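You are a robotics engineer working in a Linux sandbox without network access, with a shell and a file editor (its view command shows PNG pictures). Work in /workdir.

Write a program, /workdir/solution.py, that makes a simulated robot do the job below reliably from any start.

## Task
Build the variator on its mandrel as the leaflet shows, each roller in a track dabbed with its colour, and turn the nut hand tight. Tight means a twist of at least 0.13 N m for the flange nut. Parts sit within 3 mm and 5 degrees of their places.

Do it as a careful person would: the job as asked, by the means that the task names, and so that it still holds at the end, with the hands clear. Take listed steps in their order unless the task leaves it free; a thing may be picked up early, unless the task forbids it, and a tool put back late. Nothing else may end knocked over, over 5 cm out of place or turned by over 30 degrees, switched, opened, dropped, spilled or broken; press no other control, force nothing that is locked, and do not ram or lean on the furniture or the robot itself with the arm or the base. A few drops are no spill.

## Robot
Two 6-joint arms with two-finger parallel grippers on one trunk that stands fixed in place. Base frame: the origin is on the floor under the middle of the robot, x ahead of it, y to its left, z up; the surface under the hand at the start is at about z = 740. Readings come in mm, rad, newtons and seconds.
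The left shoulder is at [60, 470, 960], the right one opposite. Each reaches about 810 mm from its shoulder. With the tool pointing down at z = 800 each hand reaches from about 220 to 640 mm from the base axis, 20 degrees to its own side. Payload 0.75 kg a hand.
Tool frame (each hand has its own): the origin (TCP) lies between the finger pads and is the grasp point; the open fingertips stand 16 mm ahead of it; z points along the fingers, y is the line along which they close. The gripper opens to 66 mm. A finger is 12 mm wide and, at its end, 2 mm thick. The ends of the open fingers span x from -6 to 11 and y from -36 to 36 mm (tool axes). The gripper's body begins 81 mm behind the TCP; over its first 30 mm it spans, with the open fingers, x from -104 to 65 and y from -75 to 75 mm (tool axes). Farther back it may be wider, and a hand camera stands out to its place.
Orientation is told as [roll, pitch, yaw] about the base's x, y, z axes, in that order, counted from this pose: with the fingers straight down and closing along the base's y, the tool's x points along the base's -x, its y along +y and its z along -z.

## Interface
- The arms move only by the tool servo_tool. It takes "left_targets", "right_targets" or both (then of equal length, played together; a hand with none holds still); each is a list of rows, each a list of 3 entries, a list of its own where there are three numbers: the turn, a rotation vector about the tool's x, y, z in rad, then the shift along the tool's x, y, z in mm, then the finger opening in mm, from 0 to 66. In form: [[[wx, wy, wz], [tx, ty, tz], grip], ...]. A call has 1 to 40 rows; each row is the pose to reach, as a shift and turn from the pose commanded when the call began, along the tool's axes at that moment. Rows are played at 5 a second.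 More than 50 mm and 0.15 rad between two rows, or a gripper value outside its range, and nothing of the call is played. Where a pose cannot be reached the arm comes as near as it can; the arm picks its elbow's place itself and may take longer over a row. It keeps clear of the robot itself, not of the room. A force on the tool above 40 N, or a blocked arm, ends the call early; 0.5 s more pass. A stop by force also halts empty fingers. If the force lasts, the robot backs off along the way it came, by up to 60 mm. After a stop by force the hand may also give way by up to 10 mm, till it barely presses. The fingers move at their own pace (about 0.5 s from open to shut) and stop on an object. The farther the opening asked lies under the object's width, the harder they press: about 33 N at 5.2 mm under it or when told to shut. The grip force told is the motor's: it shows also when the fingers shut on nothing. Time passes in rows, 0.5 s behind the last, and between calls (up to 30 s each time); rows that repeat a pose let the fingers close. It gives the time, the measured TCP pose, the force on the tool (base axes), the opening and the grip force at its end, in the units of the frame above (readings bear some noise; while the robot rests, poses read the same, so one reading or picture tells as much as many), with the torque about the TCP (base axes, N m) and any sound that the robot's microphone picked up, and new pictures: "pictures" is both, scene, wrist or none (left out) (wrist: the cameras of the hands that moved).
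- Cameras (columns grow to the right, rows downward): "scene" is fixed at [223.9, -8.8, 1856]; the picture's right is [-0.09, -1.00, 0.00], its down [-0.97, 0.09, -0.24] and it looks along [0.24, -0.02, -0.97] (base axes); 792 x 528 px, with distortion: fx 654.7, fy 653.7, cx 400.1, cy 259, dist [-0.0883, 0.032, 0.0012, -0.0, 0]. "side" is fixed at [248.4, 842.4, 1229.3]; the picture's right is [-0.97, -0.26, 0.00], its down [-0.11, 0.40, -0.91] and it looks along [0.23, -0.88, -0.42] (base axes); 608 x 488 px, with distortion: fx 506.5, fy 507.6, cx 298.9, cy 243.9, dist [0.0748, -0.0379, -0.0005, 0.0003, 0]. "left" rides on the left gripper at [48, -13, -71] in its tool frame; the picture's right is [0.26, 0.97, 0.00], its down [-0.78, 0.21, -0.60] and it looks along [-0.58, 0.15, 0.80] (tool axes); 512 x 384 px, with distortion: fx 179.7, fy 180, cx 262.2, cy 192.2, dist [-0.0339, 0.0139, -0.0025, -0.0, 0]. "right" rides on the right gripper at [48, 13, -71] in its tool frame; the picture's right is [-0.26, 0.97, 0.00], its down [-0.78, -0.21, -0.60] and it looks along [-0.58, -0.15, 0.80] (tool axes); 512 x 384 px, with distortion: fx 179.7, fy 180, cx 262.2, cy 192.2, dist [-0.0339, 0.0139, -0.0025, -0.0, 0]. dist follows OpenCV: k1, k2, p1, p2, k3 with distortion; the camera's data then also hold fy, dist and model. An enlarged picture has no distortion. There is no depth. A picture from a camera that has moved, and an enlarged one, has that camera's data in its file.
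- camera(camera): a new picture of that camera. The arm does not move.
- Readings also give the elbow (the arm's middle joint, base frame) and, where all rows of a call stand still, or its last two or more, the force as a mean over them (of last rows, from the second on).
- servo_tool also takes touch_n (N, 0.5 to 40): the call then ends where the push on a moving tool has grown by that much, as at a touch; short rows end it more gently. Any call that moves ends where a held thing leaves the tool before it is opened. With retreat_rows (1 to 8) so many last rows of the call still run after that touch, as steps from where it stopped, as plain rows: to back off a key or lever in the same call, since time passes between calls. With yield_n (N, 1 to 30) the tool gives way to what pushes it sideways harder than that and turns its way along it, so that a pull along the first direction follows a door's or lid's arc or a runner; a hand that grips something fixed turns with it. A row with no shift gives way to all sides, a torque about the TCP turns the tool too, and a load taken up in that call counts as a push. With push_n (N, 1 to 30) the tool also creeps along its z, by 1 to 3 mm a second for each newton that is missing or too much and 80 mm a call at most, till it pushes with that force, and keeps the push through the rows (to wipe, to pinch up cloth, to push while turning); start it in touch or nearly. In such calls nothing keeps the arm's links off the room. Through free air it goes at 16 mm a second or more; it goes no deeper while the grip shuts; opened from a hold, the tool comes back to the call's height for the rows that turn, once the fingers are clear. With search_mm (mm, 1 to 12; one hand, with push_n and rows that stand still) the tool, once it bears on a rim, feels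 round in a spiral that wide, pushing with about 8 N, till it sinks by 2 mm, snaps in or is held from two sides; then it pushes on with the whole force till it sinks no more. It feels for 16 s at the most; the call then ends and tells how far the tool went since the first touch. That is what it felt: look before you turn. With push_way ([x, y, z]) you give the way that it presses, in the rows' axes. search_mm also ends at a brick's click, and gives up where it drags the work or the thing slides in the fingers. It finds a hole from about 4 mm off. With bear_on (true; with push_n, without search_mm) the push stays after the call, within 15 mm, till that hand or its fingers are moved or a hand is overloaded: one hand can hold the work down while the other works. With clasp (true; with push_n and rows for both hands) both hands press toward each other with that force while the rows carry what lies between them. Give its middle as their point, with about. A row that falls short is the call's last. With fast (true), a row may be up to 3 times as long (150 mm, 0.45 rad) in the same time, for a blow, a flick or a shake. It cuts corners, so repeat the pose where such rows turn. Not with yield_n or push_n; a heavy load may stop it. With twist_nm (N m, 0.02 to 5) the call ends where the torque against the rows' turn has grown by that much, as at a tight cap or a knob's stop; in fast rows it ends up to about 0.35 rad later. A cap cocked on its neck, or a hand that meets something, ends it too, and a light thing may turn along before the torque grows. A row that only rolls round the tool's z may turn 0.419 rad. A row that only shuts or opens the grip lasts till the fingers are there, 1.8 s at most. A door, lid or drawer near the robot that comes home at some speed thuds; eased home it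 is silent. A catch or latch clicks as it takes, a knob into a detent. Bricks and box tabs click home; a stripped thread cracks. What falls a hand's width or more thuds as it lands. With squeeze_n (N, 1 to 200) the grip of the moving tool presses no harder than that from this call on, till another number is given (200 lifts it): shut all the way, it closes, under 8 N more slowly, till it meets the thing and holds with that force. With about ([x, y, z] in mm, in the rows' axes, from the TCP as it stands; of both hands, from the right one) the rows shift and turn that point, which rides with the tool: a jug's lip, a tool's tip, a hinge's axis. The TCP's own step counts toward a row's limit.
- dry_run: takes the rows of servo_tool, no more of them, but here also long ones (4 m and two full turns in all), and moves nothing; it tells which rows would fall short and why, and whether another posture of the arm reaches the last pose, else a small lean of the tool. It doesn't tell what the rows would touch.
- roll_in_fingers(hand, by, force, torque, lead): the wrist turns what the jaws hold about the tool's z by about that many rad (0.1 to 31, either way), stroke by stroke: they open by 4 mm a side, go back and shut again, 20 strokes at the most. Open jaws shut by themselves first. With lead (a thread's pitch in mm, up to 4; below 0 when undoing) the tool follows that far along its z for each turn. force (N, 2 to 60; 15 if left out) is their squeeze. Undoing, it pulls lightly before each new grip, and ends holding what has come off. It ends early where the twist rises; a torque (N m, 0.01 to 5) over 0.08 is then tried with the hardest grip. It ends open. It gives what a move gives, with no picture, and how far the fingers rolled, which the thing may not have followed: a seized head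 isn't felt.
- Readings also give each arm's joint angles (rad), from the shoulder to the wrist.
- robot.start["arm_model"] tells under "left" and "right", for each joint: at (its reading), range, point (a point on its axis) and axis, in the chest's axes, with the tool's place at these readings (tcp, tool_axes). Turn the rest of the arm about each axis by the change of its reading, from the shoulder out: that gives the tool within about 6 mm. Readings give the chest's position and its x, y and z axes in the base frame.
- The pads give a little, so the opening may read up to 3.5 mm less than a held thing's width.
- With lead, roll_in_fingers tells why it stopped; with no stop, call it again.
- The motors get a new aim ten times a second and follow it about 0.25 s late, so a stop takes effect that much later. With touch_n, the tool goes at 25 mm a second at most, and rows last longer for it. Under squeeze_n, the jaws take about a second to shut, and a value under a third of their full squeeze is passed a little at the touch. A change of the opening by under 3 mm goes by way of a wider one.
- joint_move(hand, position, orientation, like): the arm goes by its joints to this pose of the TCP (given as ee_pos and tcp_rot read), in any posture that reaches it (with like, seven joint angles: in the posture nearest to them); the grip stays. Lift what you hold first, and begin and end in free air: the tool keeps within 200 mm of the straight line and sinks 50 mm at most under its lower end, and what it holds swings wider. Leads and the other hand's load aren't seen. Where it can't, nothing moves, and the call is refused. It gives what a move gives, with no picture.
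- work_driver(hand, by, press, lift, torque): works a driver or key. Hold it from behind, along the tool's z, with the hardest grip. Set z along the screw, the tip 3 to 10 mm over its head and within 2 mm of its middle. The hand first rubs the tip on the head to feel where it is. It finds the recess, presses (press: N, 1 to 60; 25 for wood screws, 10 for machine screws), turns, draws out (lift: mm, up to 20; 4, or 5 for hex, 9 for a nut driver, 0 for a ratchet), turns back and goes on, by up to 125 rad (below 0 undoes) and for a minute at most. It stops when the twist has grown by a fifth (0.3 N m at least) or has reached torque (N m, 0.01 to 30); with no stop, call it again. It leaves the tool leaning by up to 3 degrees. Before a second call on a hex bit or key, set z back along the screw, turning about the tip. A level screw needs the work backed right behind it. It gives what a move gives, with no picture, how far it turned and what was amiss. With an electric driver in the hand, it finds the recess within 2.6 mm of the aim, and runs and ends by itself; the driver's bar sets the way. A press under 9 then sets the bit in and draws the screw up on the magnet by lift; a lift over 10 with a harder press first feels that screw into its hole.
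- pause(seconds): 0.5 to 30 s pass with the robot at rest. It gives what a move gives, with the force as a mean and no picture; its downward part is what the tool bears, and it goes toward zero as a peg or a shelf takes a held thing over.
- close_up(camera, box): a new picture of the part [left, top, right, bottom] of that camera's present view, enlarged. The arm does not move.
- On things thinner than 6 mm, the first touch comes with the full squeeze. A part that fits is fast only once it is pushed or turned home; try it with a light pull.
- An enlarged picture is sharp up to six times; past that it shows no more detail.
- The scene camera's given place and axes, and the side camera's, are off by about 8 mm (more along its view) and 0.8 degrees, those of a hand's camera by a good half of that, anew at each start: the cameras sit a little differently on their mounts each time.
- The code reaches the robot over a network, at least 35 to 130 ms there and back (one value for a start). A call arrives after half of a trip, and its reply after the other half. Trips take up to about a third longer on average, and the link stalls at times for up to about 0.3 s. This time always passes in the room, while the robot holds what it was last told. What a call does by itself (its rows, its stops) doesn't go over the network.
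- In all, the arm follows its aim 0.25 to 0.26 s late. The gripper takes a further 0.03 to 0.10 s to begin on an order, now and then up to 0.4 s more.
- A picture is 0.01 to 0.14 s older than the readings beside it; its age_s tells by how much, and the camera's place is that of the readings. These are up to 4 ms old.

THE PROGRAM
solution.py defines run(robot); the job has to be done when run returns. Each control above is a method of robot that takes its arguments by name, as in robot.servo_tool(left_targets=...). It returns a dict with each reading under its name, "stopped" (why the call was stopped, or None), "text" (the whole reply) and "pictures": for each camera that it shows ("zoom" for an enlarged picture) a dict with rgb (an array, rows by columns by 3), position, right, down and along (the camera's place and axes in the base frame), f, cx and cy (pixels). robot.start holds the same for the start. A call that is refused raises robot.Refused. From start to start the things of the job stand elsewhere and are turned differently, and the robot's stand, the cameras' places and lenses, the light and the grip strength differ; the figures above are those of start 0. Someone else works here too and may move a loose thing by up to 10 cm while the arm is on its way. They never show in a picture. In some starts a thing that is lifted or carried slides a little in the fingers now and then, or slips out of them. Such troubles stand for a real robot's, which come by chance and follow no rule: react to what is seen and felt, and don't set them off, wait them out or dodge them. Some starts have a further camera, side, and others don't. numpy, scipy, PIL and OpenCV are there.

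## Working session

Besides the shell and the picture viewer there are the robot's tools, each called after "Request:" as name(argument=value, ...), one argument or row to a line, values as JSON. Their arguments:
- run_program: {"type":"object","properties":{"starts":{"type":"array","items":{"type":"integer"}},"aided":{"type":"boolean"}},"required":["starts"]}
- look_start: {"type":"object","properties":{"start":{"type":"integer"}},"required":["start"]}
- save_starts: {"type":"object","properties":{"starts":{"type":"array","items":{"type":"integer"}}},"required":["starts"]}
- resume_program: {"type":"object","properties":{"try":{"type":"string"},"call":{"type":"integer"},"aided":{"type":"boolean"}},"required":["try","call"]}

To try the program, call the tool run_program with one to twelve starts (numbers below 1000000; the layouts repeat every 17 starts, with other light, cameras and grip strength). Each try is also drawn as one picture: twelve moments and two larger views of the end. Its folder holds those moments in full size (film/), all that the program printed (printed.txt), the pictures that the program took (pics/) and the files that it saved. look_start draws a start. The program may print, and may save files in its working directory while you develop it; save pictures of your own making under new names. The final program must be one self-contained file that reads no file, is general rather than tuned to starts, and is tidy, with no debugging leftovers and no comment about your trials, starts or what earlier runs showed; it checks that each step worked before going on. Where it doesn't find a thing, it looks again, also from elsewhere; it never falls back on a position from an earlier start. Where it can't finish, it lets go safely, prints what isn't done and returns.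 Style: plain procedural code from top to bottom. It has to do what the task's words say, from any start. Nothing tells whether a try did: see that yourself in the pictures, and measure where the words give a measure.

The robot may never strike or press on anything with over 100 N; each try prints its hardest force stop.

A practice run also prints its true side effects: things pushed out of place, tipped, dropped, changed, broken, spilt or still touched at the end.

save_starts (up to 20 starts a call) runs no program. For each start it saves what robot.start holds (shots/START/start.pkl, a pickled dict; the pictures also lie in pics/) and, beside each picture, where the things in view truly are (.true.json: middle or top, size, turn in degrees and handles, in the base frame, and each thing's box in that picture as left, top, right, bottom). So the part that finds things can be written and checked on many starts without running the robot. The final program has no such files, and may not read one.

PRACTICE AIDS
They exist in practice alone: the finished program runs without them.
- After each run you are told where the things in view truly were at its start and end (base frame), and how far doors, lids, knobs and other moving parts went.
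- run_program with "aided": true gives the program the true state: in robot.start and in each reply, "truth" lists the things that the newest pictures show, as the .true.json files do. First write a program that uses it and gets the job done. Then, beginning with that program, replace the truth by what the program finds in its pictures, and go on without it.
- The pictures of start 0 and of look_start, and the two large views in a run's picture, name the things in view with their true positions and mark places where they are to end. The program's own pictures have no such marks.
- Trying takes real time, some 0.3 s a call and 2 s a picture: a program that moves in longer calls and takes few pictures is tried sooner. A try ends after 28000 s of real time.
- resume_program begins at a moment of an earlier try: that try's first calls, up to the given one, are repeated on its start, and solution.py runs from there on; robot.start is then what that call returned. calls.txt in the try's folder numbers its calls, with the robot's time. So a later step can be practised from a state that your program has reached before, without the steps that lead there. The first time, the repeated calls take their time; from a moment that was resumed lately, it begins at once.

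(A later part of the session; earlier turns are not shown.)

```bash
cd /workdir && cat dev/g_move.py dev/h_plan.py
```

```text
# ---------------------------------------------------------------- keeping clear of things on the way

MAIN, LEAST_STEP = [0, 1, 2, 4], np.array([0, 5, 5, 0, 5, 0]) / 1000
PARKED = {h: pose([330, y, 1020], DOWN) for h, y in zip(HANDS, (400, -400))}
BODY = np.array([(x, y, -81, 4) for x in (-22, -11, 0, 11, 22) for y in np.linspace(-76, 76, 13)]
                + [(x, y, -108, 5) for x in (-22, 22) for y in (-76, -50, 50, 76)]
                + [(x, y, z, 5) for x, z in ((45, -83), (54, -77), (62, -70), (69, -82), (55, -93), (34, -90)) for y in (-24, -8, 8, 24)]
                + [(x, y, z, 5) for x, z in ((-99, -102), (-108, -122), (-77, -110), (-55, -119), (-38, -125)) for y in (-22, -7, 7, 22)]
                + [(0, 0, z, 45) for z in (-135, -165, -200)], float)


def hand_points(opening):
    """Points on the hand, each with the gap that it needs."""
    s = np.array([0, 2, 4, 7, 10, 14, 19, 25, 32, 40, 50, 62, 75, 88])[:, None, None, None]
    across, outer, side = np.linspace(0, 1, 5)[:, None, None], np.array([0, 1])[:, None], np.array([-1, 1])
    wide = np.minimum(s, 72)
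    x = -1.26 - 0.369 * wide + across * (10 + 0.561 * wide)
    y = side * (opening / 2 - 0.09 + 0.105 * s + outer * np.minimum(1.74 + 0.351 * s, 22))
    return np.vstack([np.stack(np.broadcast_arrays(x, y, 15.19 - s, 0.2 + 0.035 * s), -1).reshape(-1, 4), BODY])


def part_points(part):
    """Points on a part, in its own frame."""
    return np.vstack([part["shape"]["hull"], part["shape"]["X"][::4]])


def clearance(poses, points, solids, floor=True):
    """The least gap to spare between points that ride on any of the poses and the things around."""
    poses = np.reshape(poses, (-1, 4, 4))
    X = points[:, :3] @ np.swapaxes(poses[:, :3, :3], 1, 2) + poses[:, None, :3, 3]
    needed = points[:, 3] if points.shape[1] > 3 else np.zeros(len(points))
    return (gaps(X.reshape(-1, 3), solids, 14 + needed.max(), floor).reshape(X.shape[:2]) - needed).min()


def strain(h, T):
    """How awkward tool poses are for an arm; infinite where it does not reach them."""
    q0, q1, q2, q3, q4, q5 = np.moveaxis(joints_for(h, T), -1, 0)
    bend = q2 - CRANK
    ok = (bend > 0.47) & (bend < 2.5) & (np.abs(q0) < 1.9) & (q1 < 1.215) & (np.abs(q3) < 1.9) & (q4 > 0.3) & (q4 < 2.05) & (np.abs(q5) < 2.85)
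    cost = 6 * (1 + T[..., 2, 2]) + 6 * np.maximum(0.85 - bend, 0) + 20 * np.maximum(0.6 - bend, 0)
    cost += 60 * np.maximum(q1 - 1.16, 0) + 3 * np.maximum(0.6 - q4, 0) + 0.4 * q3 ** 2 + 0.1 * q5 ** 2
    for M in ARM[h]["mishaps"]:
        cost += 3 * np.exp(-(((T - M)[..., :3, :] / [0.3, 0.3, 0.3, 25]) ** 2).sum((-2, -1)))
    return np.where(ok, cost, np.inf)


def note_mishap():
    """Makes the present poses of the hands count as awkward, so that a step that keeps failing is tried another way."""
    for h in HANDS:
        ARM[h]["mishaps"].append(here(h))


def within_reach(h, T):
    """The pose, drawn in toward the shoulder as far as it has to be."""
    wrist = T[:3, 3] - HAND * T[:3, 2] - SHOULDER[h]
    beyond = np.hypot(*wrist[:2]) - np.sqrt(592 ** 2 - wrist[2] ** 2)
    return shifted(T, -max(beyond, 0) * unit(wrist * [1, 1, 0]))


def plumb(h, T, rise):
    """The joints along the way straight up from a pose."""
    return [joints_for(h, within_reach(h, shifted(T, z * UP))) for z in np.linspace(0, rise, int(abs(rise) / 18) + 2)]


def here(h):
    return tool_pose(h, ARM[h]["q"])


def go_on(reply):
    if reply["stopped"]:
        raise Setback(reply["stopped"])
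    if any(arm["held"] and arm["width"] < arm["held"]["width"] - 2 for arm in ARM.values()):
        raise Setback("a part slipped in the fingers")
    return reply


def go(h, path, **options):
    return go_on(follow(h, path, **options))


def is_parked(h):
    return np.linalg.norm(here(h)[:3, 3] - PARKED[h][:3, 3]) < 60


def travel(h, T, **options):
    """Moves one hand to a pose, once the other is out of the way."""
    for other in HANDS:
        if other != h and not is_parked(other):
            carry(other, PARKED[other])
    return carry(h, T, **options)


def carry(h, T, **options):
    """Up, across and down, no higher than the things between require."""
    start, part = here(h), ARM[h]["held"]
    points, solids = hand_points(ARM[h]["width"]), others(part)
    if part:
        points = np.vstack([points, np.insert(apply(part["in_hand"], part_points(part)), 3, 0, 1)])
    for z in np.arange(max(start[2, 3], T[2, 3]), 1200, 15):
        rise, fall = plumb(h, start, z - start[2, 3]), plumb(h, T, z - T[2, 3])[::-1]
        across = np.linspace(rise[-1], fall[0], 2 * steps_between(h, rise[-1], fall[0], 30) + 1)
        poses = tool_pose(h, across)
        ends = min(clearance(poses[[0, -1]], points, solids), 12)
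        if z > 1020 or (ends > 4 and clearance(poses, points, solids) > ends - 2):
            break
    path = rise[1:] * int(z > start[2, 3] + 2) + fall[:1] + fall[1:] * int(z > T[2, 3] + 2)
    return go(h, path, stride=28 if part else 40, **options)


def settle(h, T, point):
    """Brings a point of the tool down to where it is at the pose T; gives what is missing.

    The joints stick, and more so when they turn back, so each keeps its way through the last two steps."""
    arm, goal = ARM[h], joints_for(h, T)
    step = goal - joints_for(h, shifted(T, 5 * UP))
    way = np.where(np.abs(step) > 0.002, np.sign(step), np.where(arm["way"] < 0, -1, 1))
    step[MAIN] = (way * np.maximum(np.abs(step), LEAST_STEP))[MAIN]
    aside = np.array([0.003 * way[0], 0, 0, 0, 0, 0])
    path = plumb(h, shifted(T, 20 * UP), max(here(h)[2, 3] - T[2, 3] - 20, 0))[-2:0:-1]
    go(h, [q - 2 * aside for q in path] + [goal - 4 * step - 2 * aside, goal - 2 * step - aside], stride=12)
    weight, aimed = 1 / np.array([0.2, 0.2, 0.3, 0.01, 0.01, 0.01]), arm["q"]
    for target in (tool_pose(h, goal - step * [0, 1, 1, 1, 1, 1]), T):
        miss = mismatch(target, tool_pose(h, aimed + 1e-4 * np.eye(7, 6, -1)), point)
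        if miss[0, 2] > 14:
            break
        J, change = ((miss[1:] - miss[0]).T / 1e-4)[:, MAIN], np.zeros(6)
        bounds = np.where(way[MAIN] > 0, 0, -np.inf), np.where(way[MAIN] < 0, 0, np.inf)
        change[MAIN] = lsq_linear(J * weight[:, None], -miss[0] * weight, bounds, method="bvls").x
        go_on(play(h, [arm["q"] + arm["lead"] + change] * 2, touch_n=25))
        aimed = (aimed + change + arm["q"]) / 2
    return mismatch(here(h), T, point)[:3]


# ---------------------------------------------------------------- taking pictures

def zoom(h, box):
    picture = W["robot"].close_up(camera=h, box=[int(b) for b in box])["pictures"]["zoom"]
    return dict(hand_view(h, picture), n=picture["n"])  #D
    return hand_view(h, picture)


def look(h, X, radius):
    """An enlarged picture of what lies within the radius of a point."""
    lens = W["lens", h]
    u, depth = project(dict(lens, T=here(h) @ mount(h)), np.array(X, float))
    off = (u - lens["c"]) / lens["f"]
    u = lens["c"] + lens["f"] * off * (1 - 0.025 * min(off @ off, 4))
    half = np.clip(lens["f"] * radius / max(depth, radius) * np.sqrt(1 + off @ off), 32, 186) * np.array([4 / 3, 1])
    u = np.clip(u, half + 1, lens["size"] - half - 1)
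    return zoom(h, np.r_[u - half, u + half])


def viewpoint(h, X, distance, lowest, earlier=(), spare=20):
    """A pose from which a hand's camera has a good view of a point, unlike the earlier ones: (cost, pose)."""
    facing = np.arctan2(*(X - SHOULDER[h])[1::-1])
    yaw, tilt, far = (a.ravel() for a in np.meshgrid(facing + np.radians(np.arange(-90, 91, 15)), np.radians([-15, 0, 15, 30, 42]), [1, 1.25, 1.6, 2, 2.6]))
    R = tool_axes(yaw, tilt)
    eye = CAL[h]["mount"][:3, 3]
    sight = R @ unit(np.array([-0.17, -0.006 * eye[1], 1.0]))
    poses = pose(X - sight * (far * distance)[:, None] - R @ eye, R)
    cost = 0.5 * strain(h, poses) + 5 * np.log(far) + 3 * (1 + sight[:, 2]) + np.where(poses[:, 2, 3] < lowest, np.inf, 0)
    for T in earlier:
        cost += 5 * np.exp(-(np.linalg.norm(poses[:, :3, :3] - T[:3, :3], axis=(1, 2)) / 0.9) ** 2)
        cost += 8 * np.exp(-(np.linalg.norm(sight - unit(X - apply(T, eye)), axis=1) / 0.33) ** 2) * (distance < 160)
    points, solids = hand_points(66), others()
    if LEAFLET["T"] is None:
        cost[poses[:, 0, 3] > 560] = np.inf
    ring = X + 14 * np.array([(1, 0, 0), (0, 1, 0), (-1, 0, 0), (0, -1, 0)])
    around = [(m, T) for m, T in solids if np.linalg.norm(apply(T, m["middle"]) - X) > 30]
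    best = np.inf, None
    for k in np.argsort(cost):
        if cost[k] >= best[0]:
            break
        if clearance(poses[k], points + [0, 0, 0, spare], solids) > 0:
            blocked = sum(hidden(m, apply(inv(T), ring), apply(inv(T) @ poses[k], eye)) for m, T in around if m["radius"] > 20) > 0
            best = min(best, (cost[k] + 4 * np.mean(blocked), poses[k]), key=lambda b: b[0])
    return best


def go_to_see(X, distance, earlier, lowest=830):
    """Brings the hand that can do it best to a new viewpoint, which joins the earlier ones; gives that hand."""
    rated = {h: viewpoint(h, X, distance, lowest, earlier, 60 if ARM[h]["held"] else 20) for h in HANDS}
    h = min(HANDS, key=lambda h: rated[h][0] + 1.5 * is_parked(h) + 3 * bool(ARM[h]["held"]))
    if rated[h][1] is None:
        raise Setback("no hand can get a view of the place")
    earlier.append(rated[h][1])
    travel(h, earlier[-1])
    if ARM[h]["width"] < 55 and not ARM[h]["held"]:
        set_fingers(h, 66)
    return h


# ---------------------------------------------------------------- choosing grips, and stops on the way

LEG = 10.0
EYE = np.array([48.0, 0.0, -71.0])
COLUMN = np.array([0, 3, 7, 12, 18, 26, 36, 48, 62, 78, 95])


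def column(T, rise):
    return shifted(T, np.append(COLUMN[COLUMN < rise], rise)[:, None] * UP)


def rate_grips(states, holds, floors, rise):
    """The cost for each hand, pose of a part and grip; infinite out of reach or where the hand would meet the floor."""
    T = states[:, None] @ np.array([g["G"] for g in holds])
    corners = np.array([[(x, y, z) for x, z, half in ((-1.3, 15.2, 2), (8.7, 15.2, 2), (62, -66, 0), (-99, -97, 0), (0, -77, 76))
                         for y in (-half - g["width"] / 2 * (z > 0), half + g["width"] / 2 * (z > 0))] for g in holds])
    ok = (T[..., 2, 2] < -0.45) & (np.einsum("snj,nkj->snk", T[..., 2, :3], corners).min(2) + T[..., 2, 3] > floors[:, None])
    cost = np.full((2,) + ok.shape, np.inf)
    for i, h in enumerate(HANDS):
        cost[i][ok] = np.maximum(strain(h, T[ok]), strain(h, shifted(T[ok], rise * UP)))
    return cost


def room_to_take(part, lying, T, grip):
    """What it costs to take a part that lies so at the tool pose T, and how wide the fingers can open for it."""
    around = others(part)
    if clearance(T, hand_points(grip["width"]), around) > 0:
        for margin, cost in ((6, 0), (4, 0.5), (2.2, 1.5)):
            points, poses = hand_points(grip["width"] + 2 * margin), column(T, 40)
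            if clearance(poses, points, around + [(part["shape"], lying)]) > 0:
                loose = [(p["shape"], p["T"]) for p in PARTS if p is not part and p["T"] is not None and not p["seated"]]
                return cost + 2 * (clearance(poses, points, loose, floor=False) < 2), grip["width"] + 2 * margin
    return np.inf, None


def room_to_leave(part, T, grip, rise):
    """What it costs to let go of a part at the tool pose T, how far above it that has to be, and how wide the fingers can open."""
    around = others(part)
    for margin, cost in ((4, 0), (1.7, 0.6)):
        points = np.vstack([hand_points(grip["width"]), hand_points(grip["width"] + 2 * margin)[:-len(BODY)]])
        lift = next((z for z in range(6) if clearance(shifted(T, z * UP), points, around) > 0), None)
        if lift is not None and clearance(column(shifted(T, lift * UP), rise), points, around) > 0:
            blind = hidden(MANDREL["shape"], apply(inv(MANDREL["T"]) @ T, grip["pad"][None]), apply(inv(MANDREL["T"]) @ T, EYE), -5)[0]
            return cost + 0.3 * lift + 3 * (blind and is_any(part["kind"], ROLLER, SLIDER)), dict(lift=lift, release=grip["width"] + 2 * margin)
    return np.inf, {}


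def free_spots(part):
    """Places spread over the table where a part can be put down between two grips."""
    x, y = (a.ravel() for a in np.meshgrid(np.arange(290, 620, 15.0), np.arange(-390, 440, 15.0)))
    X, size = np.stack([x, y, 0 * x], 1), part["shape"]["radius"]
    X[:, 2] = ground(X)
    u = project(MAP, X)[0].round().astype(int)
    room = np.minimum(gaps(X + 4 * UP, others(part, *BOARDS.values()), 90, floor=False), W["table"][u[:, 1], u[:, 0]] - 8)
    for h, board in BOARDS.items():
        Y = apply(inv(board["T"]), X)[:, :2]
        edge = np.abs((np.abs(Y) - [140, 110]).max(1))
        room = np.minimum(room, np.min([edge + 10] + [np.hypot(*(Y - (x, y)).T) - r + 8 for x, y, r, _ in PEGS[h]], 0))
    spots = []
    for anchor in ((360, 0), (460, 0), (400, 170), (400, -170), (430, 330), (430, -330)):
        merit = np.minimum(room - size, 55) - 0.3 * np.hypot(x - anchor[0], y - anchor[1]) - 8 * (X[:, 2] > TABLE)
        k = np.where(room > size + 12, merit, -np.inf).argmax()
        if room[k] > size + 12 and all(np.linalg.norm(X[k] - s) > 45 for s in spots):
            spots.append(X[k])
    return spots


def stops_for(part):
    """The poses in which a part may lie on the way, those in which it may be let go, and which of the first each of the second leads to."""
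    k, m = part["kind"], part["shape"]
    lying, let_go, leads, costs = [], [], [], []
    yaws = pose(R=rz(np.radians(np.arange(0, 360, 30 if len(k["rests"]) > 1 else 120))))
    for X in free_spots(part):
        for n, (R, _) in enumerate(k["rests"]):
            tips = [turn(a * axis) for a in k["tips"] * (n == 0) if a for axis in np.vstack([np.eye(3)[:2], -np.eye(3)[:2]])]
            poses = [pose(X) @ yaws @ pose(-X) @ resting(m, tip @ R, X) for tip in [LEVEL] + tips]
            leads += [len(yaws) * len(lying) + np.arange(len(yaws))] * len(poses)
            costs += [np.full(len(yaws), 2 * (n > 0) + 5 * np.linalg.norm(rotvec(tip))) for tip in [LEVEL] + tips]
            lying.append(poses[0])
            let_go += poses
    return [np.concatenate(a) if a else None for a in (lying, let_go, leads, costs)]


def rise_over(k):
    """How far above its seat a part hovers before it is lowered."""
    return 22 + k["mouth"] - k["seat"] if is_any(k, ROLLER, SLIDER) else 156 - k["seat"]


def plan(part, goals, held=None):
    """The best way to bring a part to one of the goals; gives its first leg, with the cost of the whole.

    held: the hand and the grip, if the part is in one already."""
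    direct = cheapest_way(part, goals, held, False)
    return direct if direct["cost"] < 2 * LEG else min(direct, cheapest_way(part, goals, held, True), key=lambda way: way["cost"])


def cheapest_way(part, goals, held, with_stops):
    k = part["kind"]
    holds = k["grips"] + ([held[1]] if held else [])
    goals = (np.array(goals)[:, None] @ k["same"]).reshape(-1, 4, 4)
    starts, ends, leads, costs = part["T"][None], goals, np.zeros(0, int), np.zeros(0)
    take = rate_grips(starts, holds, np.array([TABLE]), 40)
    leave = rate_grips(goals, holds, np.full(len(goals), TABLE), rise_over(k))
    if with_stops:
        lying, let_go, leads, costs = stops_for(part)
        if lying is None:
            return dict(cost=np.inf)
        take = np.concatenate([take, rate_grips(lying, holds, ground(lying[:, :3, 3]), 40)], 1)
        leave = np.concatenate([leave, rate_grips(let_go, holds, ground(let_go[:, :3, 3]) - 3, 40)], 1)
        starts, ends = np.concatenate([starts, lying]), np.concatenate([goals, let_go])
    take += LEG + np.array([g["cost"] for g in holds])
    if held:
        take[:, 0], take[:, :, -1] = np.inf, np.inf
        take[HANDS.index(held[0]), 0, -1] = LEG
    G, checked = np.array([g["G"] for g in holds]), {}
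    for _ in range(2000):
        worth = np.r_[np.zeros(len(goals)), np.full(len(leads), np.inf)]
        for _ in range(4 if with_stops else 1):
            onward = (leave + worth[:, None]).min(1)
            value = (take + onward[:, None]).min((0, 2))
            used, worth = worth, np.r_[worth[:len(goals)], value[1 + leads] + costs]
        if not np.isfinite(value[0]):
            break
        legs, s, changed = [], 0, False
        while not changed and len(legs) < 5:
            i, g = np.unravel_index((take[:, s] + onward).argmin(), onward.shape)
            e = (leave[i, :, g] + used).argmin()
            if ("take", s, g) not in checked:
                cost, checked["take", s, g] = (0, None) if held and s == 0 else room_to_take(part, starts[s], starts[s] @ G[g], holds[g])
                take[:, s, g] += cost
                changed |= cost > 0
            if ("leave", e, g) not in checked:
                T = ends[e] @ G[g]
                cost, how = room_to_leave(part, T, holds[g], rise_over(k) if e < len(goals) else 40)
                alike = [(e, g)] if e >= len(goals) else np.argwhere(np.abs((goals[:, None, :3] @ G[:, :, 2:]) - T[:3, 2:]).max((2, 3)) < 0.01)
                for e2, g2 in alike:
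                    if ("leave", e2, g2) not in checked and holds[g2]["width"] == holds[g]["width"] and abs((ends[e2] @ G[g2])[:3, 1] @ T[:3, 1]) > 0.999:
                        checked["leave", e2, g2] = how
                        leave[:, e2, g2] += cost
                changed |= cost > 0
            legs.append(dict(checked["leave", e, g], hand=HANDS[i], grip=holds[g], opening=checked["take", s, g], to=ends[e], home=e < len(goals)))
            if e < len(goals):
                break
            s = 1 + leads[e - len(goals)]
        if not changed:
            return dict(legs[0], cost=value[0], legs=legs)
    return dict(cost=np.inf)


def plan_fetch(part):
    """A rough grip from any side, just to bring a part that no proper grip can take into the open."""
    holds, X = [], apply(part["T"], part["shape"]["X"])
    X = X[X[:, 2] > X[:, 2].max() - 9]
    for R in rz(np.radians(np.arange(0, 360, 5))):
        across = X @ R[:, 1]
        a, b = (X[across * side > (across * side).max() - 0.7].mean(0) for side in (-1, 1))
        if np.ptp(across) < 50:
            cost = 0.5 * np.linalg.norm(np.cross(b - a, R[:, 1]))
            holds += grips(np.ptp(across), (a + b) / 2, 3, TILTS, R, cost=cost)
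            holds += grips(np.ptp(across), (a + b) / 2 + UP, 1.5, (40, 44, 47, 49, 51, 53, 55), R, cost=cost + 3)
    holds = [dict(g, G=inv(part["T"]) @ g["G"], rough=True) for g in holds] + [dict(g, rough=True) for g in part["kind"]["grips"]]
    costs = rate_grips(part["T"][None], holds, np.array([TABLE]), 40)[:, 0] + [g["cost"] for g in holds]
    best = dict(cost=np.inf)
    for i, g in zip(*np.unravel_index(np.argsort(costs, None), costs.shape)):
        if costs[i, g] >= best["cost"]:
            break
        cost, opening = room_to_take(part, part["T"], part["T"] @ holds[g]["G"], holds[g])
        if costs[i, g] + cost < best["cost"]:
            best = dict(cost=costs[i, g] + cost, hand=HANDS[i], grip=holds[g], opening=opening, part=part)
    return best


def plan_clearing(part):
    """A rough grip on a loose neighbour that keeps the hand from a part."""
    near = [(p, p["T"]) for p in PARTS if p is not part and p["T"] is not None and not p["seated"]]
    near = sorted(near, key=lambda n: distance(n[0]["shape"], apply(inv(n[1]), middle_of(part)[None]))[0])[:4]
    hindrance = None
    for p, _ in near:
        if hindrance is None:
            p["T"] = None
            hindrance = p if plan_fetch(part)["cost"] < np.inf else None
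    for p, T in near:
        p["T"] = T
    return plan_fetch(hindrance) if hindrance else dict(cost=np.inf)


def round_face(angles, place):
    """A place on the mandrel, turned with the seated pulley face and on by each of the angles."""
    face = parts_of(PULLEY)[0]["T"]
    return pose(np.append(face[:2, 3], MANDREL["T"][2, 3]), rz(yaw_of(face))) @ pose(R=rz(angles)) @ place


def roller_places():
    return round_face(TRACKS, pose([31.2, 0, ROLLER["seat"]], ALONG_Y))


def goals_for(part):
    """Where on the mandrel a part may go now."""
    k, M, face = part["kind"], MANDREL["T"], parts_of(PULLEY)[0]
    if not is_any(k, ROLLER, PLATE, SLIDER):
        return [M @ pose([0, 0, k["seat"]], rz(a)) for a in np.radians(np.arange(0, 120, 15) if k is PULLEY else [0])]
    if k is PLATE:
        return [pose(M[:3, 3] + k["seat"] * UP, rz(yaw_of(face["T"])))]
    if k is ROLLER:
        places = [T for T, dab in zip(roller_places(), face["dabs"]) if dab == part["colour"]]
    else:
        places = round_face(np.arange(3) * THIRD, pose([44, 0, k["seat"]]))
    return [T for T in places if all(np.linalg.norm(T[:3, 3] - p["T"][:3, 3]) > 15 for p in parts_of(k) if p["seated"])]


def yaw_of(T):
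    return np.arctan2(T[1, 0], T[0, 0])


def about_shaft(angle):
    return pose(MANDREL["T"][:3, 3]) @ pose(R=rz(angle)) @ pose(-MANDREL["T"][:3, 3])


def turning_parts():
    return [p for p in PARTS if p["seated"] and is_any(p["kind"], PULLEY, ROLLER, PLATE, SLIDER)]


def spin_model(angle):
    for p in turning_parts():
        p["T"] = about_shaft(angle) @ p["T"]


def next_move(k):
    """The best thing to do for the parts of a kind that are not yet seated: a leg for one of them, or a turn of the pulley first."""
    waiting = sorted((p for p in parts_of(k) if not p["seated"] and p["T"] is not None), key=lambda p: -np.linalg.norm(p["T"][:2, 3] - MANDREL["T"][:2, 3]))
    if k is ROLLER:
        waiting = list({p["colour"]: p for p in waiting}.values())
    options = [dict(plan(p, goals_for(p)), part=p) for p in waiting if goals_for(p)]
    best = min(options, key=lambda o: o["cost"], default=dict(cost=np.inf))
    if is_any(k, ROLLER, SLIDER) and best["cost"] > 2 * LEG:
        centre = MANDREL["T"][:3, 3]
        for h in HANDS:
            facing = np.arctan2(*(SHOULDER[h] - centre)[1::-1])
            angle, _ = min(((wrap(facing - np.arctan2(*(T[:3, 3] - centre)[1::-1])), n) for n, p in enumerate(waiting) for T in goals_for(p)), key=lambda a: abs(a[0]))
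            if abs(angle) > 0.1 and np.linalg.norm((SHOULDER[h] - centre)[:2]) < 740:
                spin_model(angle)
                cost = min(plan(p, goals_for(p))["cost"] for p in waiting if goals_for(p)) + 0.6 * LEG
                spin_model(-angle)
                if cost < best["cost"]:
                    best = dict(cost=cost, turn=angle)
    for last_resort in (plan_fetch, plan_clearing):
        if best["cost"] == np.inf:
            best = min(map(last_resort, waiting), key=lambda way: way["cost"])
    return best


def plan_stroke(part, holds, angle, hands=HANDS):
    """A grip with which a hand can turn a part on the shaft by as much of the angle as possible."""
    angles = np.linspace(0, angle, int(abs(angle) / 0.085) + 2)
    arcs = (about_shaft(angles) @ part["T"])[:, None] @ np.array([g["G"] for g in holds])
    options = []
    for h in hands:
        cost = np.maximum(strain(h, arcs), strain(h, shifted(arcs, 35 * UP)))
        count = np.isfinite(np.cumsum(cost, 0)).sum(0)
        options += [(cost[:n, g].mean() - 12 * abs(angles[n - 1]) + 2 * is_parked(h), h, g, n) for g, n in enumerate(count) if n > 1]
    still = others(part, *turning_parts()) if part["kind"] is not NUT else others(part)
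    for _, h, g, n in sorted(options)[:300]:
        cost, opening = room_to_take(part, part["T"], arcs[0, g], holds[g])
        if cost < np.inf and clearance(arcs[:n, g], hand_points(opening), still) > 0:
            return dict(hand=h, grip=holds[g], opening=opening, angle=angles[n - 1])
    raise Setback("no way to turn the " + part["kind"]["name"])
```

```bash
cd /workdir && cat dev/a_base.py dev/d_arm.py dev/z_log.py dev/g_survey.py; cat x6.py
```

```text
import numpy as np
import cv2
from scipy.optimize import lsq_linear
from scipy.spatial.transform import Rotation

cv2.setNumThreads(1)
UP = np.array([0.0, 0.0, 1.0])
DOWN = np.diag([-1.0, 1.0, -1.0])
TABLE = 740.0
HANDS = ("left", "right")
SHOULDER = {"left": np.array([60.0, 470.0, 960.0]), "right": np.array([60.0, -470.0, 960.0])}
SIGN = {"left": np.array([-1, 1, 1, -1, 1, -1]), "right": np.ones(6)}
UPPER, CRANK, FORE, HAND = 305.85, 0.19595, 300.0, 199.75
W = {}


def rz(a):
    c, s = np.cos(a), np.sin(a)
    o = 0 * c
    return np.moveaxis(np.array([[c, -s, o], [s, c, o], [o, o, o + 1]]), (0, 1), (-2, -1))


def ry(a):
    c, s = np.cos(a), np.sin(a)
    o = 0 * c
    return np.moveaxis(np.array([[c, o, s], [o, o + 1, o], [-s, o, c]]), (0, 1), (-2, -1))


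def turn(v):
    return cv2.Rodrigues(np.array(v, float))[0]


def rotvec(R):
    return Rotation.from_matrix(R).as_rotvec()


def pose(p=(0, 0, 0), R=np.eye(3)):
    p, R = np.asarray(p, float), np.asarray(R, float)
    T = np.zeros(np.broadcast_shapes(p.shape[:-1], R.shape[:-2]) + (4, 4))
    T[..., :3, :3], T[..., :3, 3], T[..., 3, 3] = R, p, 1
    return T


def inv(T):
    R = np.swapaxes(T[..., :3, :3], -1, -2)
    return pose(-(R @ T[..., :3, 3:])[..., 0], R)


def apply(T, X):
    return np.asarray(X, float) @ T[:3, :3].T + T[:3, 3]


def shifted(T, d):
    return pose(T[..., :3, 3] + d, T[..., :3, :3])


def unit(v):
    return v / (np.linalg.norm(v, axis=-1, keepdims=True) + 1e-12)


def wrap(a, period=2 * np.pi):
    return (a + period / 2) % period - period / 2


def tool_axes(yaw, tilt):
    """Fingers down, turned by yaw, their tips then swung by tilt away from the hand camera."""
    return rz(yaw) @ ry(-tilt) @ DOWN


def forward(h, q):
    A = rz(q[..., 0])
    B = A @ ry(q[..., 1] + q[..., 2])
    R = B @ rz(q[..., 3]) @ ry(q[..., 4]) @ rz(q[..., 5])
    p = SHOULDER[h] + UPPER * (A @ ry(q[..., 1] + CRANK))[..., 2] + FORE * B[..., 2] + HAND * R[..., 2]
    return pose(p, R)


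def inverse(h, T):
    """Joint angles for tool poses; a pose out of reach gives a straight elbow."""
    w = T[..., :3, 3] - HAND * T[..., :3, 2] - SHOULDER[h]
    r = np.hypot(w[..., 0], w[..., 1])
    bend = np.arccos(np.clip((r * r + w[..., 2] ** 2 - UPPER ** 2 - FORE ** 2) / (2 * UPPER * FORE), -1, 1))
    q0 = np.arctan2(w[..., 1], w[..., 0])
    q1 = np.arctan2(r, w[..., 2]) - np.arctan2(FORE * np.sin(bend), UPPER + FORE * np.cos(bend)) - CRANK
    M = np.swapaxes(rz(q0) @ ry(q1 + bend + CRANK), -1, -2) @ T[..., :3, :3]
    return np.stack([q0, q1, bend + CRANK, np.arctan2(M[..., 1, 2], M[..., 0, 2]),
                     np.arccos(np.clip(M[..., 2, 2], -1, 1)), np.arctan2(M[..., 2, 1], -M[..., 2, 0])], -1)


# ---------------------------------------------------------------- moving the arms

# q: the joints as read; lead: how far their aims lie ahead of them; way: how each last turned.
ARM = {h: dict(way=np.zeros(6), lead=np.zeros(6), grip=66.0, held=None, mishaps=[]) for h in HANDS}
JOINT_STEP = np.array([0.1, 0.09, 0.11, 0.14, 0.14, 0.2])
STILL = np.array([1e-4, 1e-4, 2e-4, 4e-4, 4e-4, 2e-3])


class Setback(Exception):
    """A step did not go as planned."""


def take_in(reply):
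    W["time"] = reply.get("time_s", W.get("time", 0.0))
    for h in HANDS:
        if h + "_ee_pos" in reply:
            R = Rotation.from_euler("xyz", reply[h + "_tcp_rot"]).as_matrix() @ DOWN
            ARM[h].update(q=inverse(h, pose(reply[h + "_ee_pos"], R)), width=reply[h + "_width"], force=np.array(reply[h + "_ft_force"]))
    return reply


def lag(q, way):
    """How far the joints' aims have to lead them, against weight and friction, when they turn the given ways."""
    load = (0.9 * UPPER * np.sin(q[1] + CRANK) + 0.5 * FORE * np.sin(q[1] + q[2])) / 400 - 0.9
    return (np.array([0, -22 - 18 * load, -11.5 - 12 * load, 0, 0, 0]) + way * np.array([4, 13.8 + 9 * load, 7, 2.7, 1.8, 4.3])) / 1000


def steps_between(h, q0, q1, stride, pace=1.0):
    T0, T1 = forward(h, np.array([q0, q1]))
    swing = np.arccos(np.clip((np.trace(T0[:3, :3].T @ T1[:3, :3]) - 1) / 2, -1, 1))
    return int(np.ceil(max(1e-6, np.linalg.norm(T1[:3, 3] - T0[:3, 3]) / stride, swing / 0.14 / pace, (np.abs(q1 - q0) / JOINT_STEP).max() / pace)))


def play(h, aims, **options):
    """Sends joint aims as rows of the servo; steps that are too long are split."""
    arm = ARM[h]
    origin = last = arm["q"] + arm["lead"]
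    rows, todo = [], list(aims)
    while todo:
        if steps_between(h, last, todo[0], 48) > 1:
            todo.insert(0, (last + todo[0]) / 2)
        else:
            last = todo.pop(0)
            rows.append(last)
    for k in range(0, len(rows), 40):
        steps = inv(forward(h, origin)) @ forward(h, np.array(rows[k:k + 40]))
        targets = [[rotvec(D[:3, :3]).tolist(), D[:3, 3].tolist(), float(arm["grip"])] for D in steps]
        reply = take_in(W["robot"].servo_tool(**{h + "_targets": targets}, **options))
        origin = rows[k:k + 40][-1]
        if reply["stopped"]:
            arm["way"], arm["lead"] = np.zeros(6), lag(arm["q"], 0)
            return reply
    arm["lead"] = np.clip(origin - arm["q"], lag(arm["q"], -1), lag(arm["q"], 1))
    return reply


def follow(h, path, stride=35, pace=0.9, **options):
    """Leads the joints through a path of readings."""
    arm = ARM[h]
    aims, last, lead, moving = [], arm["q"], arm["lead"], False
    for q in path:
        moving = np.abs(q - last) > STILL
        arm["way"] = np.where(moving, np.sign(q - last), arm["way"])
        n = steps_between(h, last, q, stride, pace)
        for k in range(1, n + 1):
            at = last + (q - last) * moving * k / n
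            lead = np.where(moving, lag(at, arm["way"]), lead)
            aims.append(at + lead)
        last = at
    before = arm["q"]
    reply = play(h, aims + aims[-1:], **options)
    if not reply["stopped"]:
        driven = moving & ((len(path) > 1) | ((arm["q"] - before) * arm["way"] > 4 * STILL))
        arm["lead"] = np.where(driven, lag(arm["q"], arm["way"]), arm["lead"])
    return reply


def stay(h, rows, **options):
    return play(h, [ARM[h]["q"] + ARM[h]["lead"]] * rows, **options)


def set_fingers(h, opening):
    ARM[h]["grip"] = float(np.clip(opening, 0, 66))
    return stay(h, 3)


import pickle, time, os


class Logged:
    def __init__(self, robot):
        self.robot, self.start, self.Refused, self.n, self.calls, self.t = robot, robot.start, robot.Refused, 0, 0, 0
        self.keep('start', {}, robot.start)

    def keep(self, tag, kw, r):
        d = {k: v for k, v in r.items() if k not in ('pictures',)}
        self.t = r.get('time_s', self.t)
        d['pictures'] = {c: {k: v for k, v in p.items() if k != 'rgb'} for c, p in r.get('pictures', {}).items()}
        d.update(tag=tag, args=kw, files={}, call=self.calls, cpu=time.process_time(), wall=time.time())
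        for c, p in r.get('pictures', {}).items():
            if c == 'zoom':
                self.n += 1
                d['files'][c] = f = 'v%03d.png' % self.n
                cv2.imwrite(f, p['rgb'][..., ::-1], [cv2.IMWRITE_PNG_COMPRESSION, 1])
                p['n'] = self.n
        pickle.dump(d, open('log.pkl', 'ab'))

    def __getattr__(self, name):
        def call(**kw):
            r = getattr(self.robot, name)(**kw)
            self.calls += 1
            self.keep(name, kw, r)
            return r
        return call


def state():
    return dict(CAL=CAL, ARM={h: dict(a, held=None if a['held'] is None else [p is a['held'] for p in PARTS].index(True)) for h, a in ARM.items()},
                W={k: v for k, v in W.items() if k != 'robot' and k != 'table'},
                sightings=[dict(s, thing=[t is s['thing'] for t in THINGS].index(True)) for s in SIGHTINGS],
                things=[{k: v for k, v in t.items() if k not in ('shape', 'kind', 'views')} for t in THINGS])


def restore(s):
    for h in HANDS:
        CAL[h].update(s['CAL'][h]); ARM[h].update(s['ARM'][h])
        if ARM[h]['held'] is not None: ARM[h]['held'] = PARTS[ARM[h]['held']]
    W.update(s['W'])
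    for t, u in zip(THINGS, s['things']): t.update(u)
    SIGHTINGS[:] = [dict(u, thing=THINGS[u['thing']]) for u in s.get('sightings', [])]
    W['table'] = s.get('table')


def resume(robot, path):
    robot = Logged(robot)
    restore(pickle.load(open(path, 'rb')))
    W['robot'] = robot
    robot.calls = int(path[-8:-4])
    return robot


def say(*a):
    r = W['robot']
    line = ' '.join(np.array2string(np.asarray(x, float), precision=2, suppress_small=True, max_line_width=200) if isinstance(x, (np.ndarray, list, tuple, float, np.floating)) else str(x) for x in a)
    open('trace.txt', 'a').write('%4d %5.0f %s\n' % (r.calls, r.t, line))


def note(tag, v, items, score, **kw):
    r = W['robot']
    say(tag, 'v%s' % (v or {}).get('n', ''), score)
    if v is not None and 'n' in v:
        pickle.dump(dict(tag=tag, n=v['n'], call=r.calls, score=score, view={k: x for k, x in v.items() if isinstance(k, str) and k not in ('rgb', 'fingers')},
                         items=[([i for i, t in enumerate(THINGS) if t['shape'] is m][0], T) for m, T in items], things=[t['T'] for t in THINGS], **kw), open('notes.pkl', 'ab'))
    elif v is not None:
        cv2.imwrite('map%03d.png' % r.calls, (v['rgb'] // 64).astype(np.uint8)[..., ::-1])


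def checkpoint(tag):
    say('CHECKPOINT', tag, 'cpu', time.process_time())
    pickle.dump(dict(state(), table=W.get('table')), open('ck%04d.pkl' % W['robot'].calls, 'wb'))


# ---------------------------------------------------------------- a map of the table

MAP = dict(T=pose([520, 50, TABLE + 20009], [[0, -1, 0], [-1, 0, 0], [0, 0, -1]]), f=10000.0, c=np.array([270.0, 165.0]))
SURVEY = dict(left=((350, 380, 0, -5), (380, 190, -20, -10), (490, 420, 10, -5), (510, 160, -40, 5)),
              right=((360, -290, 10, -10), (340, -100, 0, -10), (520, -350, 20, -5), (520, -110, 50, 15)))
TILES = ([85, 0, 285, 150], [240, 0, 440, 150], [85, 115, 285, 265], [240, 115, 440, 265])


def map_of(views):
    """Blends views into one picture of the table from straight above, 2 mm to the pixel."""
    cells = on_level(MAP, np.stack(np.meshgrid(np.arange(0, 544, 4) + 1.5, np.arange(0, 332, 4) + 1.5), -1), TABLE + 9)
    fine = on_level(MAP, np.stack(np.meshgrid(np.arange(544), np.arange(332)), -1), TABLE + 9)
    total, weights = np.zeros((2, 332, 544, 3)), np.zeros((2, 332, 544, 1))
    for v in views:
        seen = in_sight(place_view(v), cells.reshape(-1, 3), []).reshape(cells.shape[:2]).astype(np.uint8)
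        inside = np.clip(cv2.distanceTransform(seen, cv2.DIST_L2, 3) - 1, 0, 5) ** 2
        steep = unit(v["T"][:3, 3] - cells)[..., 2].clip(0) ** 16
        weight = cv2.resize(inside * steep, (544, 332))[..., None]
        total[HANDS.index(v["hand"])] += weight * sample(v, project(v, fine)[0])
        weights[HANDS.index(v["hand"])] += weight
    both = (weights[..., 0] > 0.3).all(0)
    left, right = total[:, both] / weights[:, both] + 1
    cast = np.sqrt(np.median(left / right, 0))
    rgb = np.minimum((total[0] / cast + total[1] * cast) / (weights.sum(0) + 1e-12), 255)
    chart = make_view(dict(rgb=rgb, f=MAP["f"], cx=MAP["c"][0], cy=MAP["c"][1]), MAP["T"])
    return dict(chart, points=fine, grain=0.5, covered=weights.sum(0)[..., 0] > 0)


def overview():
    """Pictures of the whole table from above."""
    views = []
    for h in HANDS:
        for x, y, yaw, tilt in SURVEY[h]:
            note_mount(h, travel(h, pose([x, y, 1000], tool_axes(np.radians(yaw), np.radians(tilt))), pictures="wrist"))
            views += [zoom(h, box) for box in TILES]
            if not CAL[h].get("fingers"):
                shots = []
                for opening in (14, 40, 66):
                    set_fingers(h, opening)
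                    shots.append(zoom(h, [152, 130, 372, 295]))
                CAL[h]["fingers"] = fit_mount(h, shots)
    return views


def peaks(value, apart, most):
    """The table's points at the highest peaks of a map, at least so many mm apart."""
    value, found = value.astype(np.float32), []
    while len(found) < most and value.max() > 0:
        y, x = np.unravel_index(value.argmax(), value.shape)
        found.append(on_level(MAP, [x, y], TABLE + 9))
        cv2.circle(value, (int(x), int(y)), int(apart / 2), 0, -1)
    return found


def tint(rgb):
    """Colour without brightness: red against green and blue against green."""
    logs = np.log(np.asarray(rgb, np.float32) + 4)
    return logs[..., [0, 2]] - logs[..., 1:2]


def mat_tint(chart):
    X = chart["points"]
    return np.median(tint(chart["rgb"] / 64)[chart["covered"] & (X[..., 0] > 380) & (np.abs(X[..., 1]) < 450) & (tint(chart["rgb"] / 64)[..., 0] < -0.15)], 0)


def mandrel_spots(chart):
    """Where the map shows the most blue in a ring as large as the mandrel's base."""
    colour = tint(chart["rgb"] / 64)
    blue = (colour[..., 1] > mat_tint(chart)[1] + 0.33) & (colour[..., 0] < -0.1)
    r = np.hypot(*np.mgrid[-45:46, -45:46]) * 2
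    share = cv2.filter2D(blue.astype(np.float32), -1, ((r > 50) & (r < 88)).astype(np.float32))
    X = chart["points"]
    return peaks(share * (X[..., 0] > 270) * (X[..., 0] < 740), 120, 3)


def leaning(T, angle, pivot, count=4):
    """The pose and its like, tipped by the angle to several sides."""
    return [T] + [nudge(T, np.r_[0, 0, 0, angle * rz(2 * np.pi * k / count)[0]], pivot) for k in range(count)]


def sight_mandrel(v, T, reach):
    """Looks for the mandrel's round part in one view, then for its base; gives score, pose and weights."""
    m, middle = MANDREL["shape"], T[:3, 3] + 50 * UP
    on_base = m["X"][:, 2] < 20
    top, base = (dict(m, X=m["X"][k], D=m["D"][k], sides=sides) for k, sides in ((~on_base, m["sides"]), (on_base, m["sides"][:0])))
    guesses = [shifted(L, k * (middle - v["T"][:3, 3])) for L in leaning(T, 0.07, middle) for k in (-0.07, -0.025, 0.025, 0.07)]
    starts = [T] + [G for _, G in search(v, top, guesses, reach, shrink=4)[:4]]
    R, score, count, H = max((fit([v], top, G, spread(10, 10, 4, 1), sigmas=(7, 5, 3.5, 2.5, 1.5, 1)) for G in starts), key=lambda f: f[1] * (f[2] > 80))
    turns = search(v, base, [R @ pose(R=rz(a)) for a in np.radians(np.arange(-90, 90, 3))], 2, shrink=4)
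    fits = [fit([v], m, G, spread(10, 10, 4, 5), sigmas=(5, 3.5, 2.5, 1.5, 1, 1)) for G in [R] + [G for _, G in turns[:2]]]
    R, score, count, H = max(fits, key=lambda f: f[1])
    return score * (count > 120), R, H


def learn_arms(chart):
    """Each hand looks at the mandrel from several sides; this tells both its place and the errors of the arms."""
    spots = mandrel_spots(chart)
    for h in HANDS:
        earlier, good = [], 0
        while good < 4 and len(earlier) < 9:
            known = MANDREL["T"] is not None
            X = MANDREL["T"][:3, 3] + 45 * UP if known else spots[len(earlier) // 2 % len(spots)] + 35 * UP
            _, T = viewpoint(h, X, 235, 850 if good > 1 else 935, earlier, spare=20 if good > 1 else 40)
            earlier.append(T)
            note_mount(h, travel(h, T, pictures="wrist"))
            v = look(h, X, 105 if good else 150)
            score, T, H = sight_mandrel(v, MANDREL["T"] if known else pose(X - 44 * UP), 30 if good > 1 else 75)
            note("mandrel", v, [(MANDREL["shape"], T)], score)  #D
            if score > 0.62:
                MANDREL["T"] = MANDREL["T"] if known else T
                note_sighting(MANDREL, v, T, H)
                calibrate()
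                good += 1
        if good < 2:
            raise Setback("the mandrel was not found")


def find_boards(views):
    """Finds the boards and the leaflet; the boards' edges also refine what is known of the arms."""
    chart = map_of(views)
    yaws = np.radians(np.arange(-21, 22, 3))
    for h, y in zip(HANDS, (330, -210)):
        board = BOARDS[h]
        T = search(chart, board["shape"], [pose([500, y, TABLE], rz(a)) for a in yaws], 170, shrink=1, most=200)[0][1]
        board["T"] = fit([chart], board["shape"], T, spread(10, 0.01, 0.01, 5), sigmas=(3, 2, 1.5, 1))[0]
        for v in views:
            T, score, count, H = fit([v], board["shape"], board["T"], spread(4, 4, 0.7, 1), others(board), sigmas=(3, 2, 1.5, 1))
            if score > 0.6 and count > 60:
                note_sighting(board, v, T, H)
    calibrate()
    chart = map_of(views)
    LEAFLET["T"] = search(chart, LEAFLET["shape"], [pose([720, 60, TABLE], rz(a)) for a in np.radians(np.arange(-22, 23, 2))], 150, shrink=1, most=200)[0][1]
    return chart
_fit_on, _advance, _survey = fit_on, advance, survey
RNG = None


def fit_on(part, leg):
    h, k = leg["hand"], part["kind"]
    if part.get("dropped") or is_any(k, PULLEY, PLATE):
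        return _fit_on(part, leg)
    part["dropped"], part["goal"] = True, leg["to"]
    T = lookout(h, part, leg["to"])
    back = unit((here(h)[:3, 3] - T[:3, 3]) * [1, 1, 0])
    d = RNG.choice([15, 30, 50, 75, 110, 130]) if k is not BOSS else RNG.choice([75, 110, 130])
    if k is SHIM:
        d = RNG.choice([30, 110, 130])
    travel(h, within_reach(h, shifted(T, d * back + 15 * UP * (d > 20))))
    set_fingers(h, ARM[h]["width"] + 5)
    tips = apply(here(h), [3.7, 0, 15.2])
    say("DROPPED", k["name"], d, tips)
    part.update(T=None, last=tips)
    ARM[h]["held"] = None
    raise Setback("dropped")


def build():
    fails = {}
    for _ in range(150):
        part = next((p for p in PARTS if not p["seated"]), None)
        if part is None or W["time"] > 1700:
            return
        k = part["kind"]
        checkpoint(k["name"])
        try:
            find_work() if W.get("work in doubt") else advance(k)
        except Setback as setback:
            say("SETBACK", setback)
            fails[k["name"]] = fails.get(k["name"], 0) + 1 + ("not found" in str(setback)) + ("no way" in str(setback))
            if k is ROLLER:
                parts_of(PULLEY)[0]["counted"] = None
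            note_mishap()
            get_clear()
            if fails[k["name"]] > 2 + is_any(k, BOSS, PULLEY, PLATE) and not any(a["held"] for a in ARM.values()):
                say("GIVEN UP", k["name"])
                if is_any(k, BOSS, PULLEY, PLATE):
                    return
                PARTS[:] = [p for p in PARTS if p is not part]
                parts_of(PULLEY)[0]["counted"] = len(parts_of(ROLLER))


def survey():
    global RNG
    RNG = np.random.default_rng(int(abs(ARM["left"]["q"]).sum() * 1e5))
    _survey()
    for k in (ROLLER, SLIDER):
        keep = min((p for p in parts_of(k) if p["T"] is not None), key=lambda p: np.linalg.norm(p["T"][:3, 3] - MANDREL["T"][:3, 3]))
        PARTS[:] = [p for p in PARTS if p["kind"] is not k or p is keep]
```

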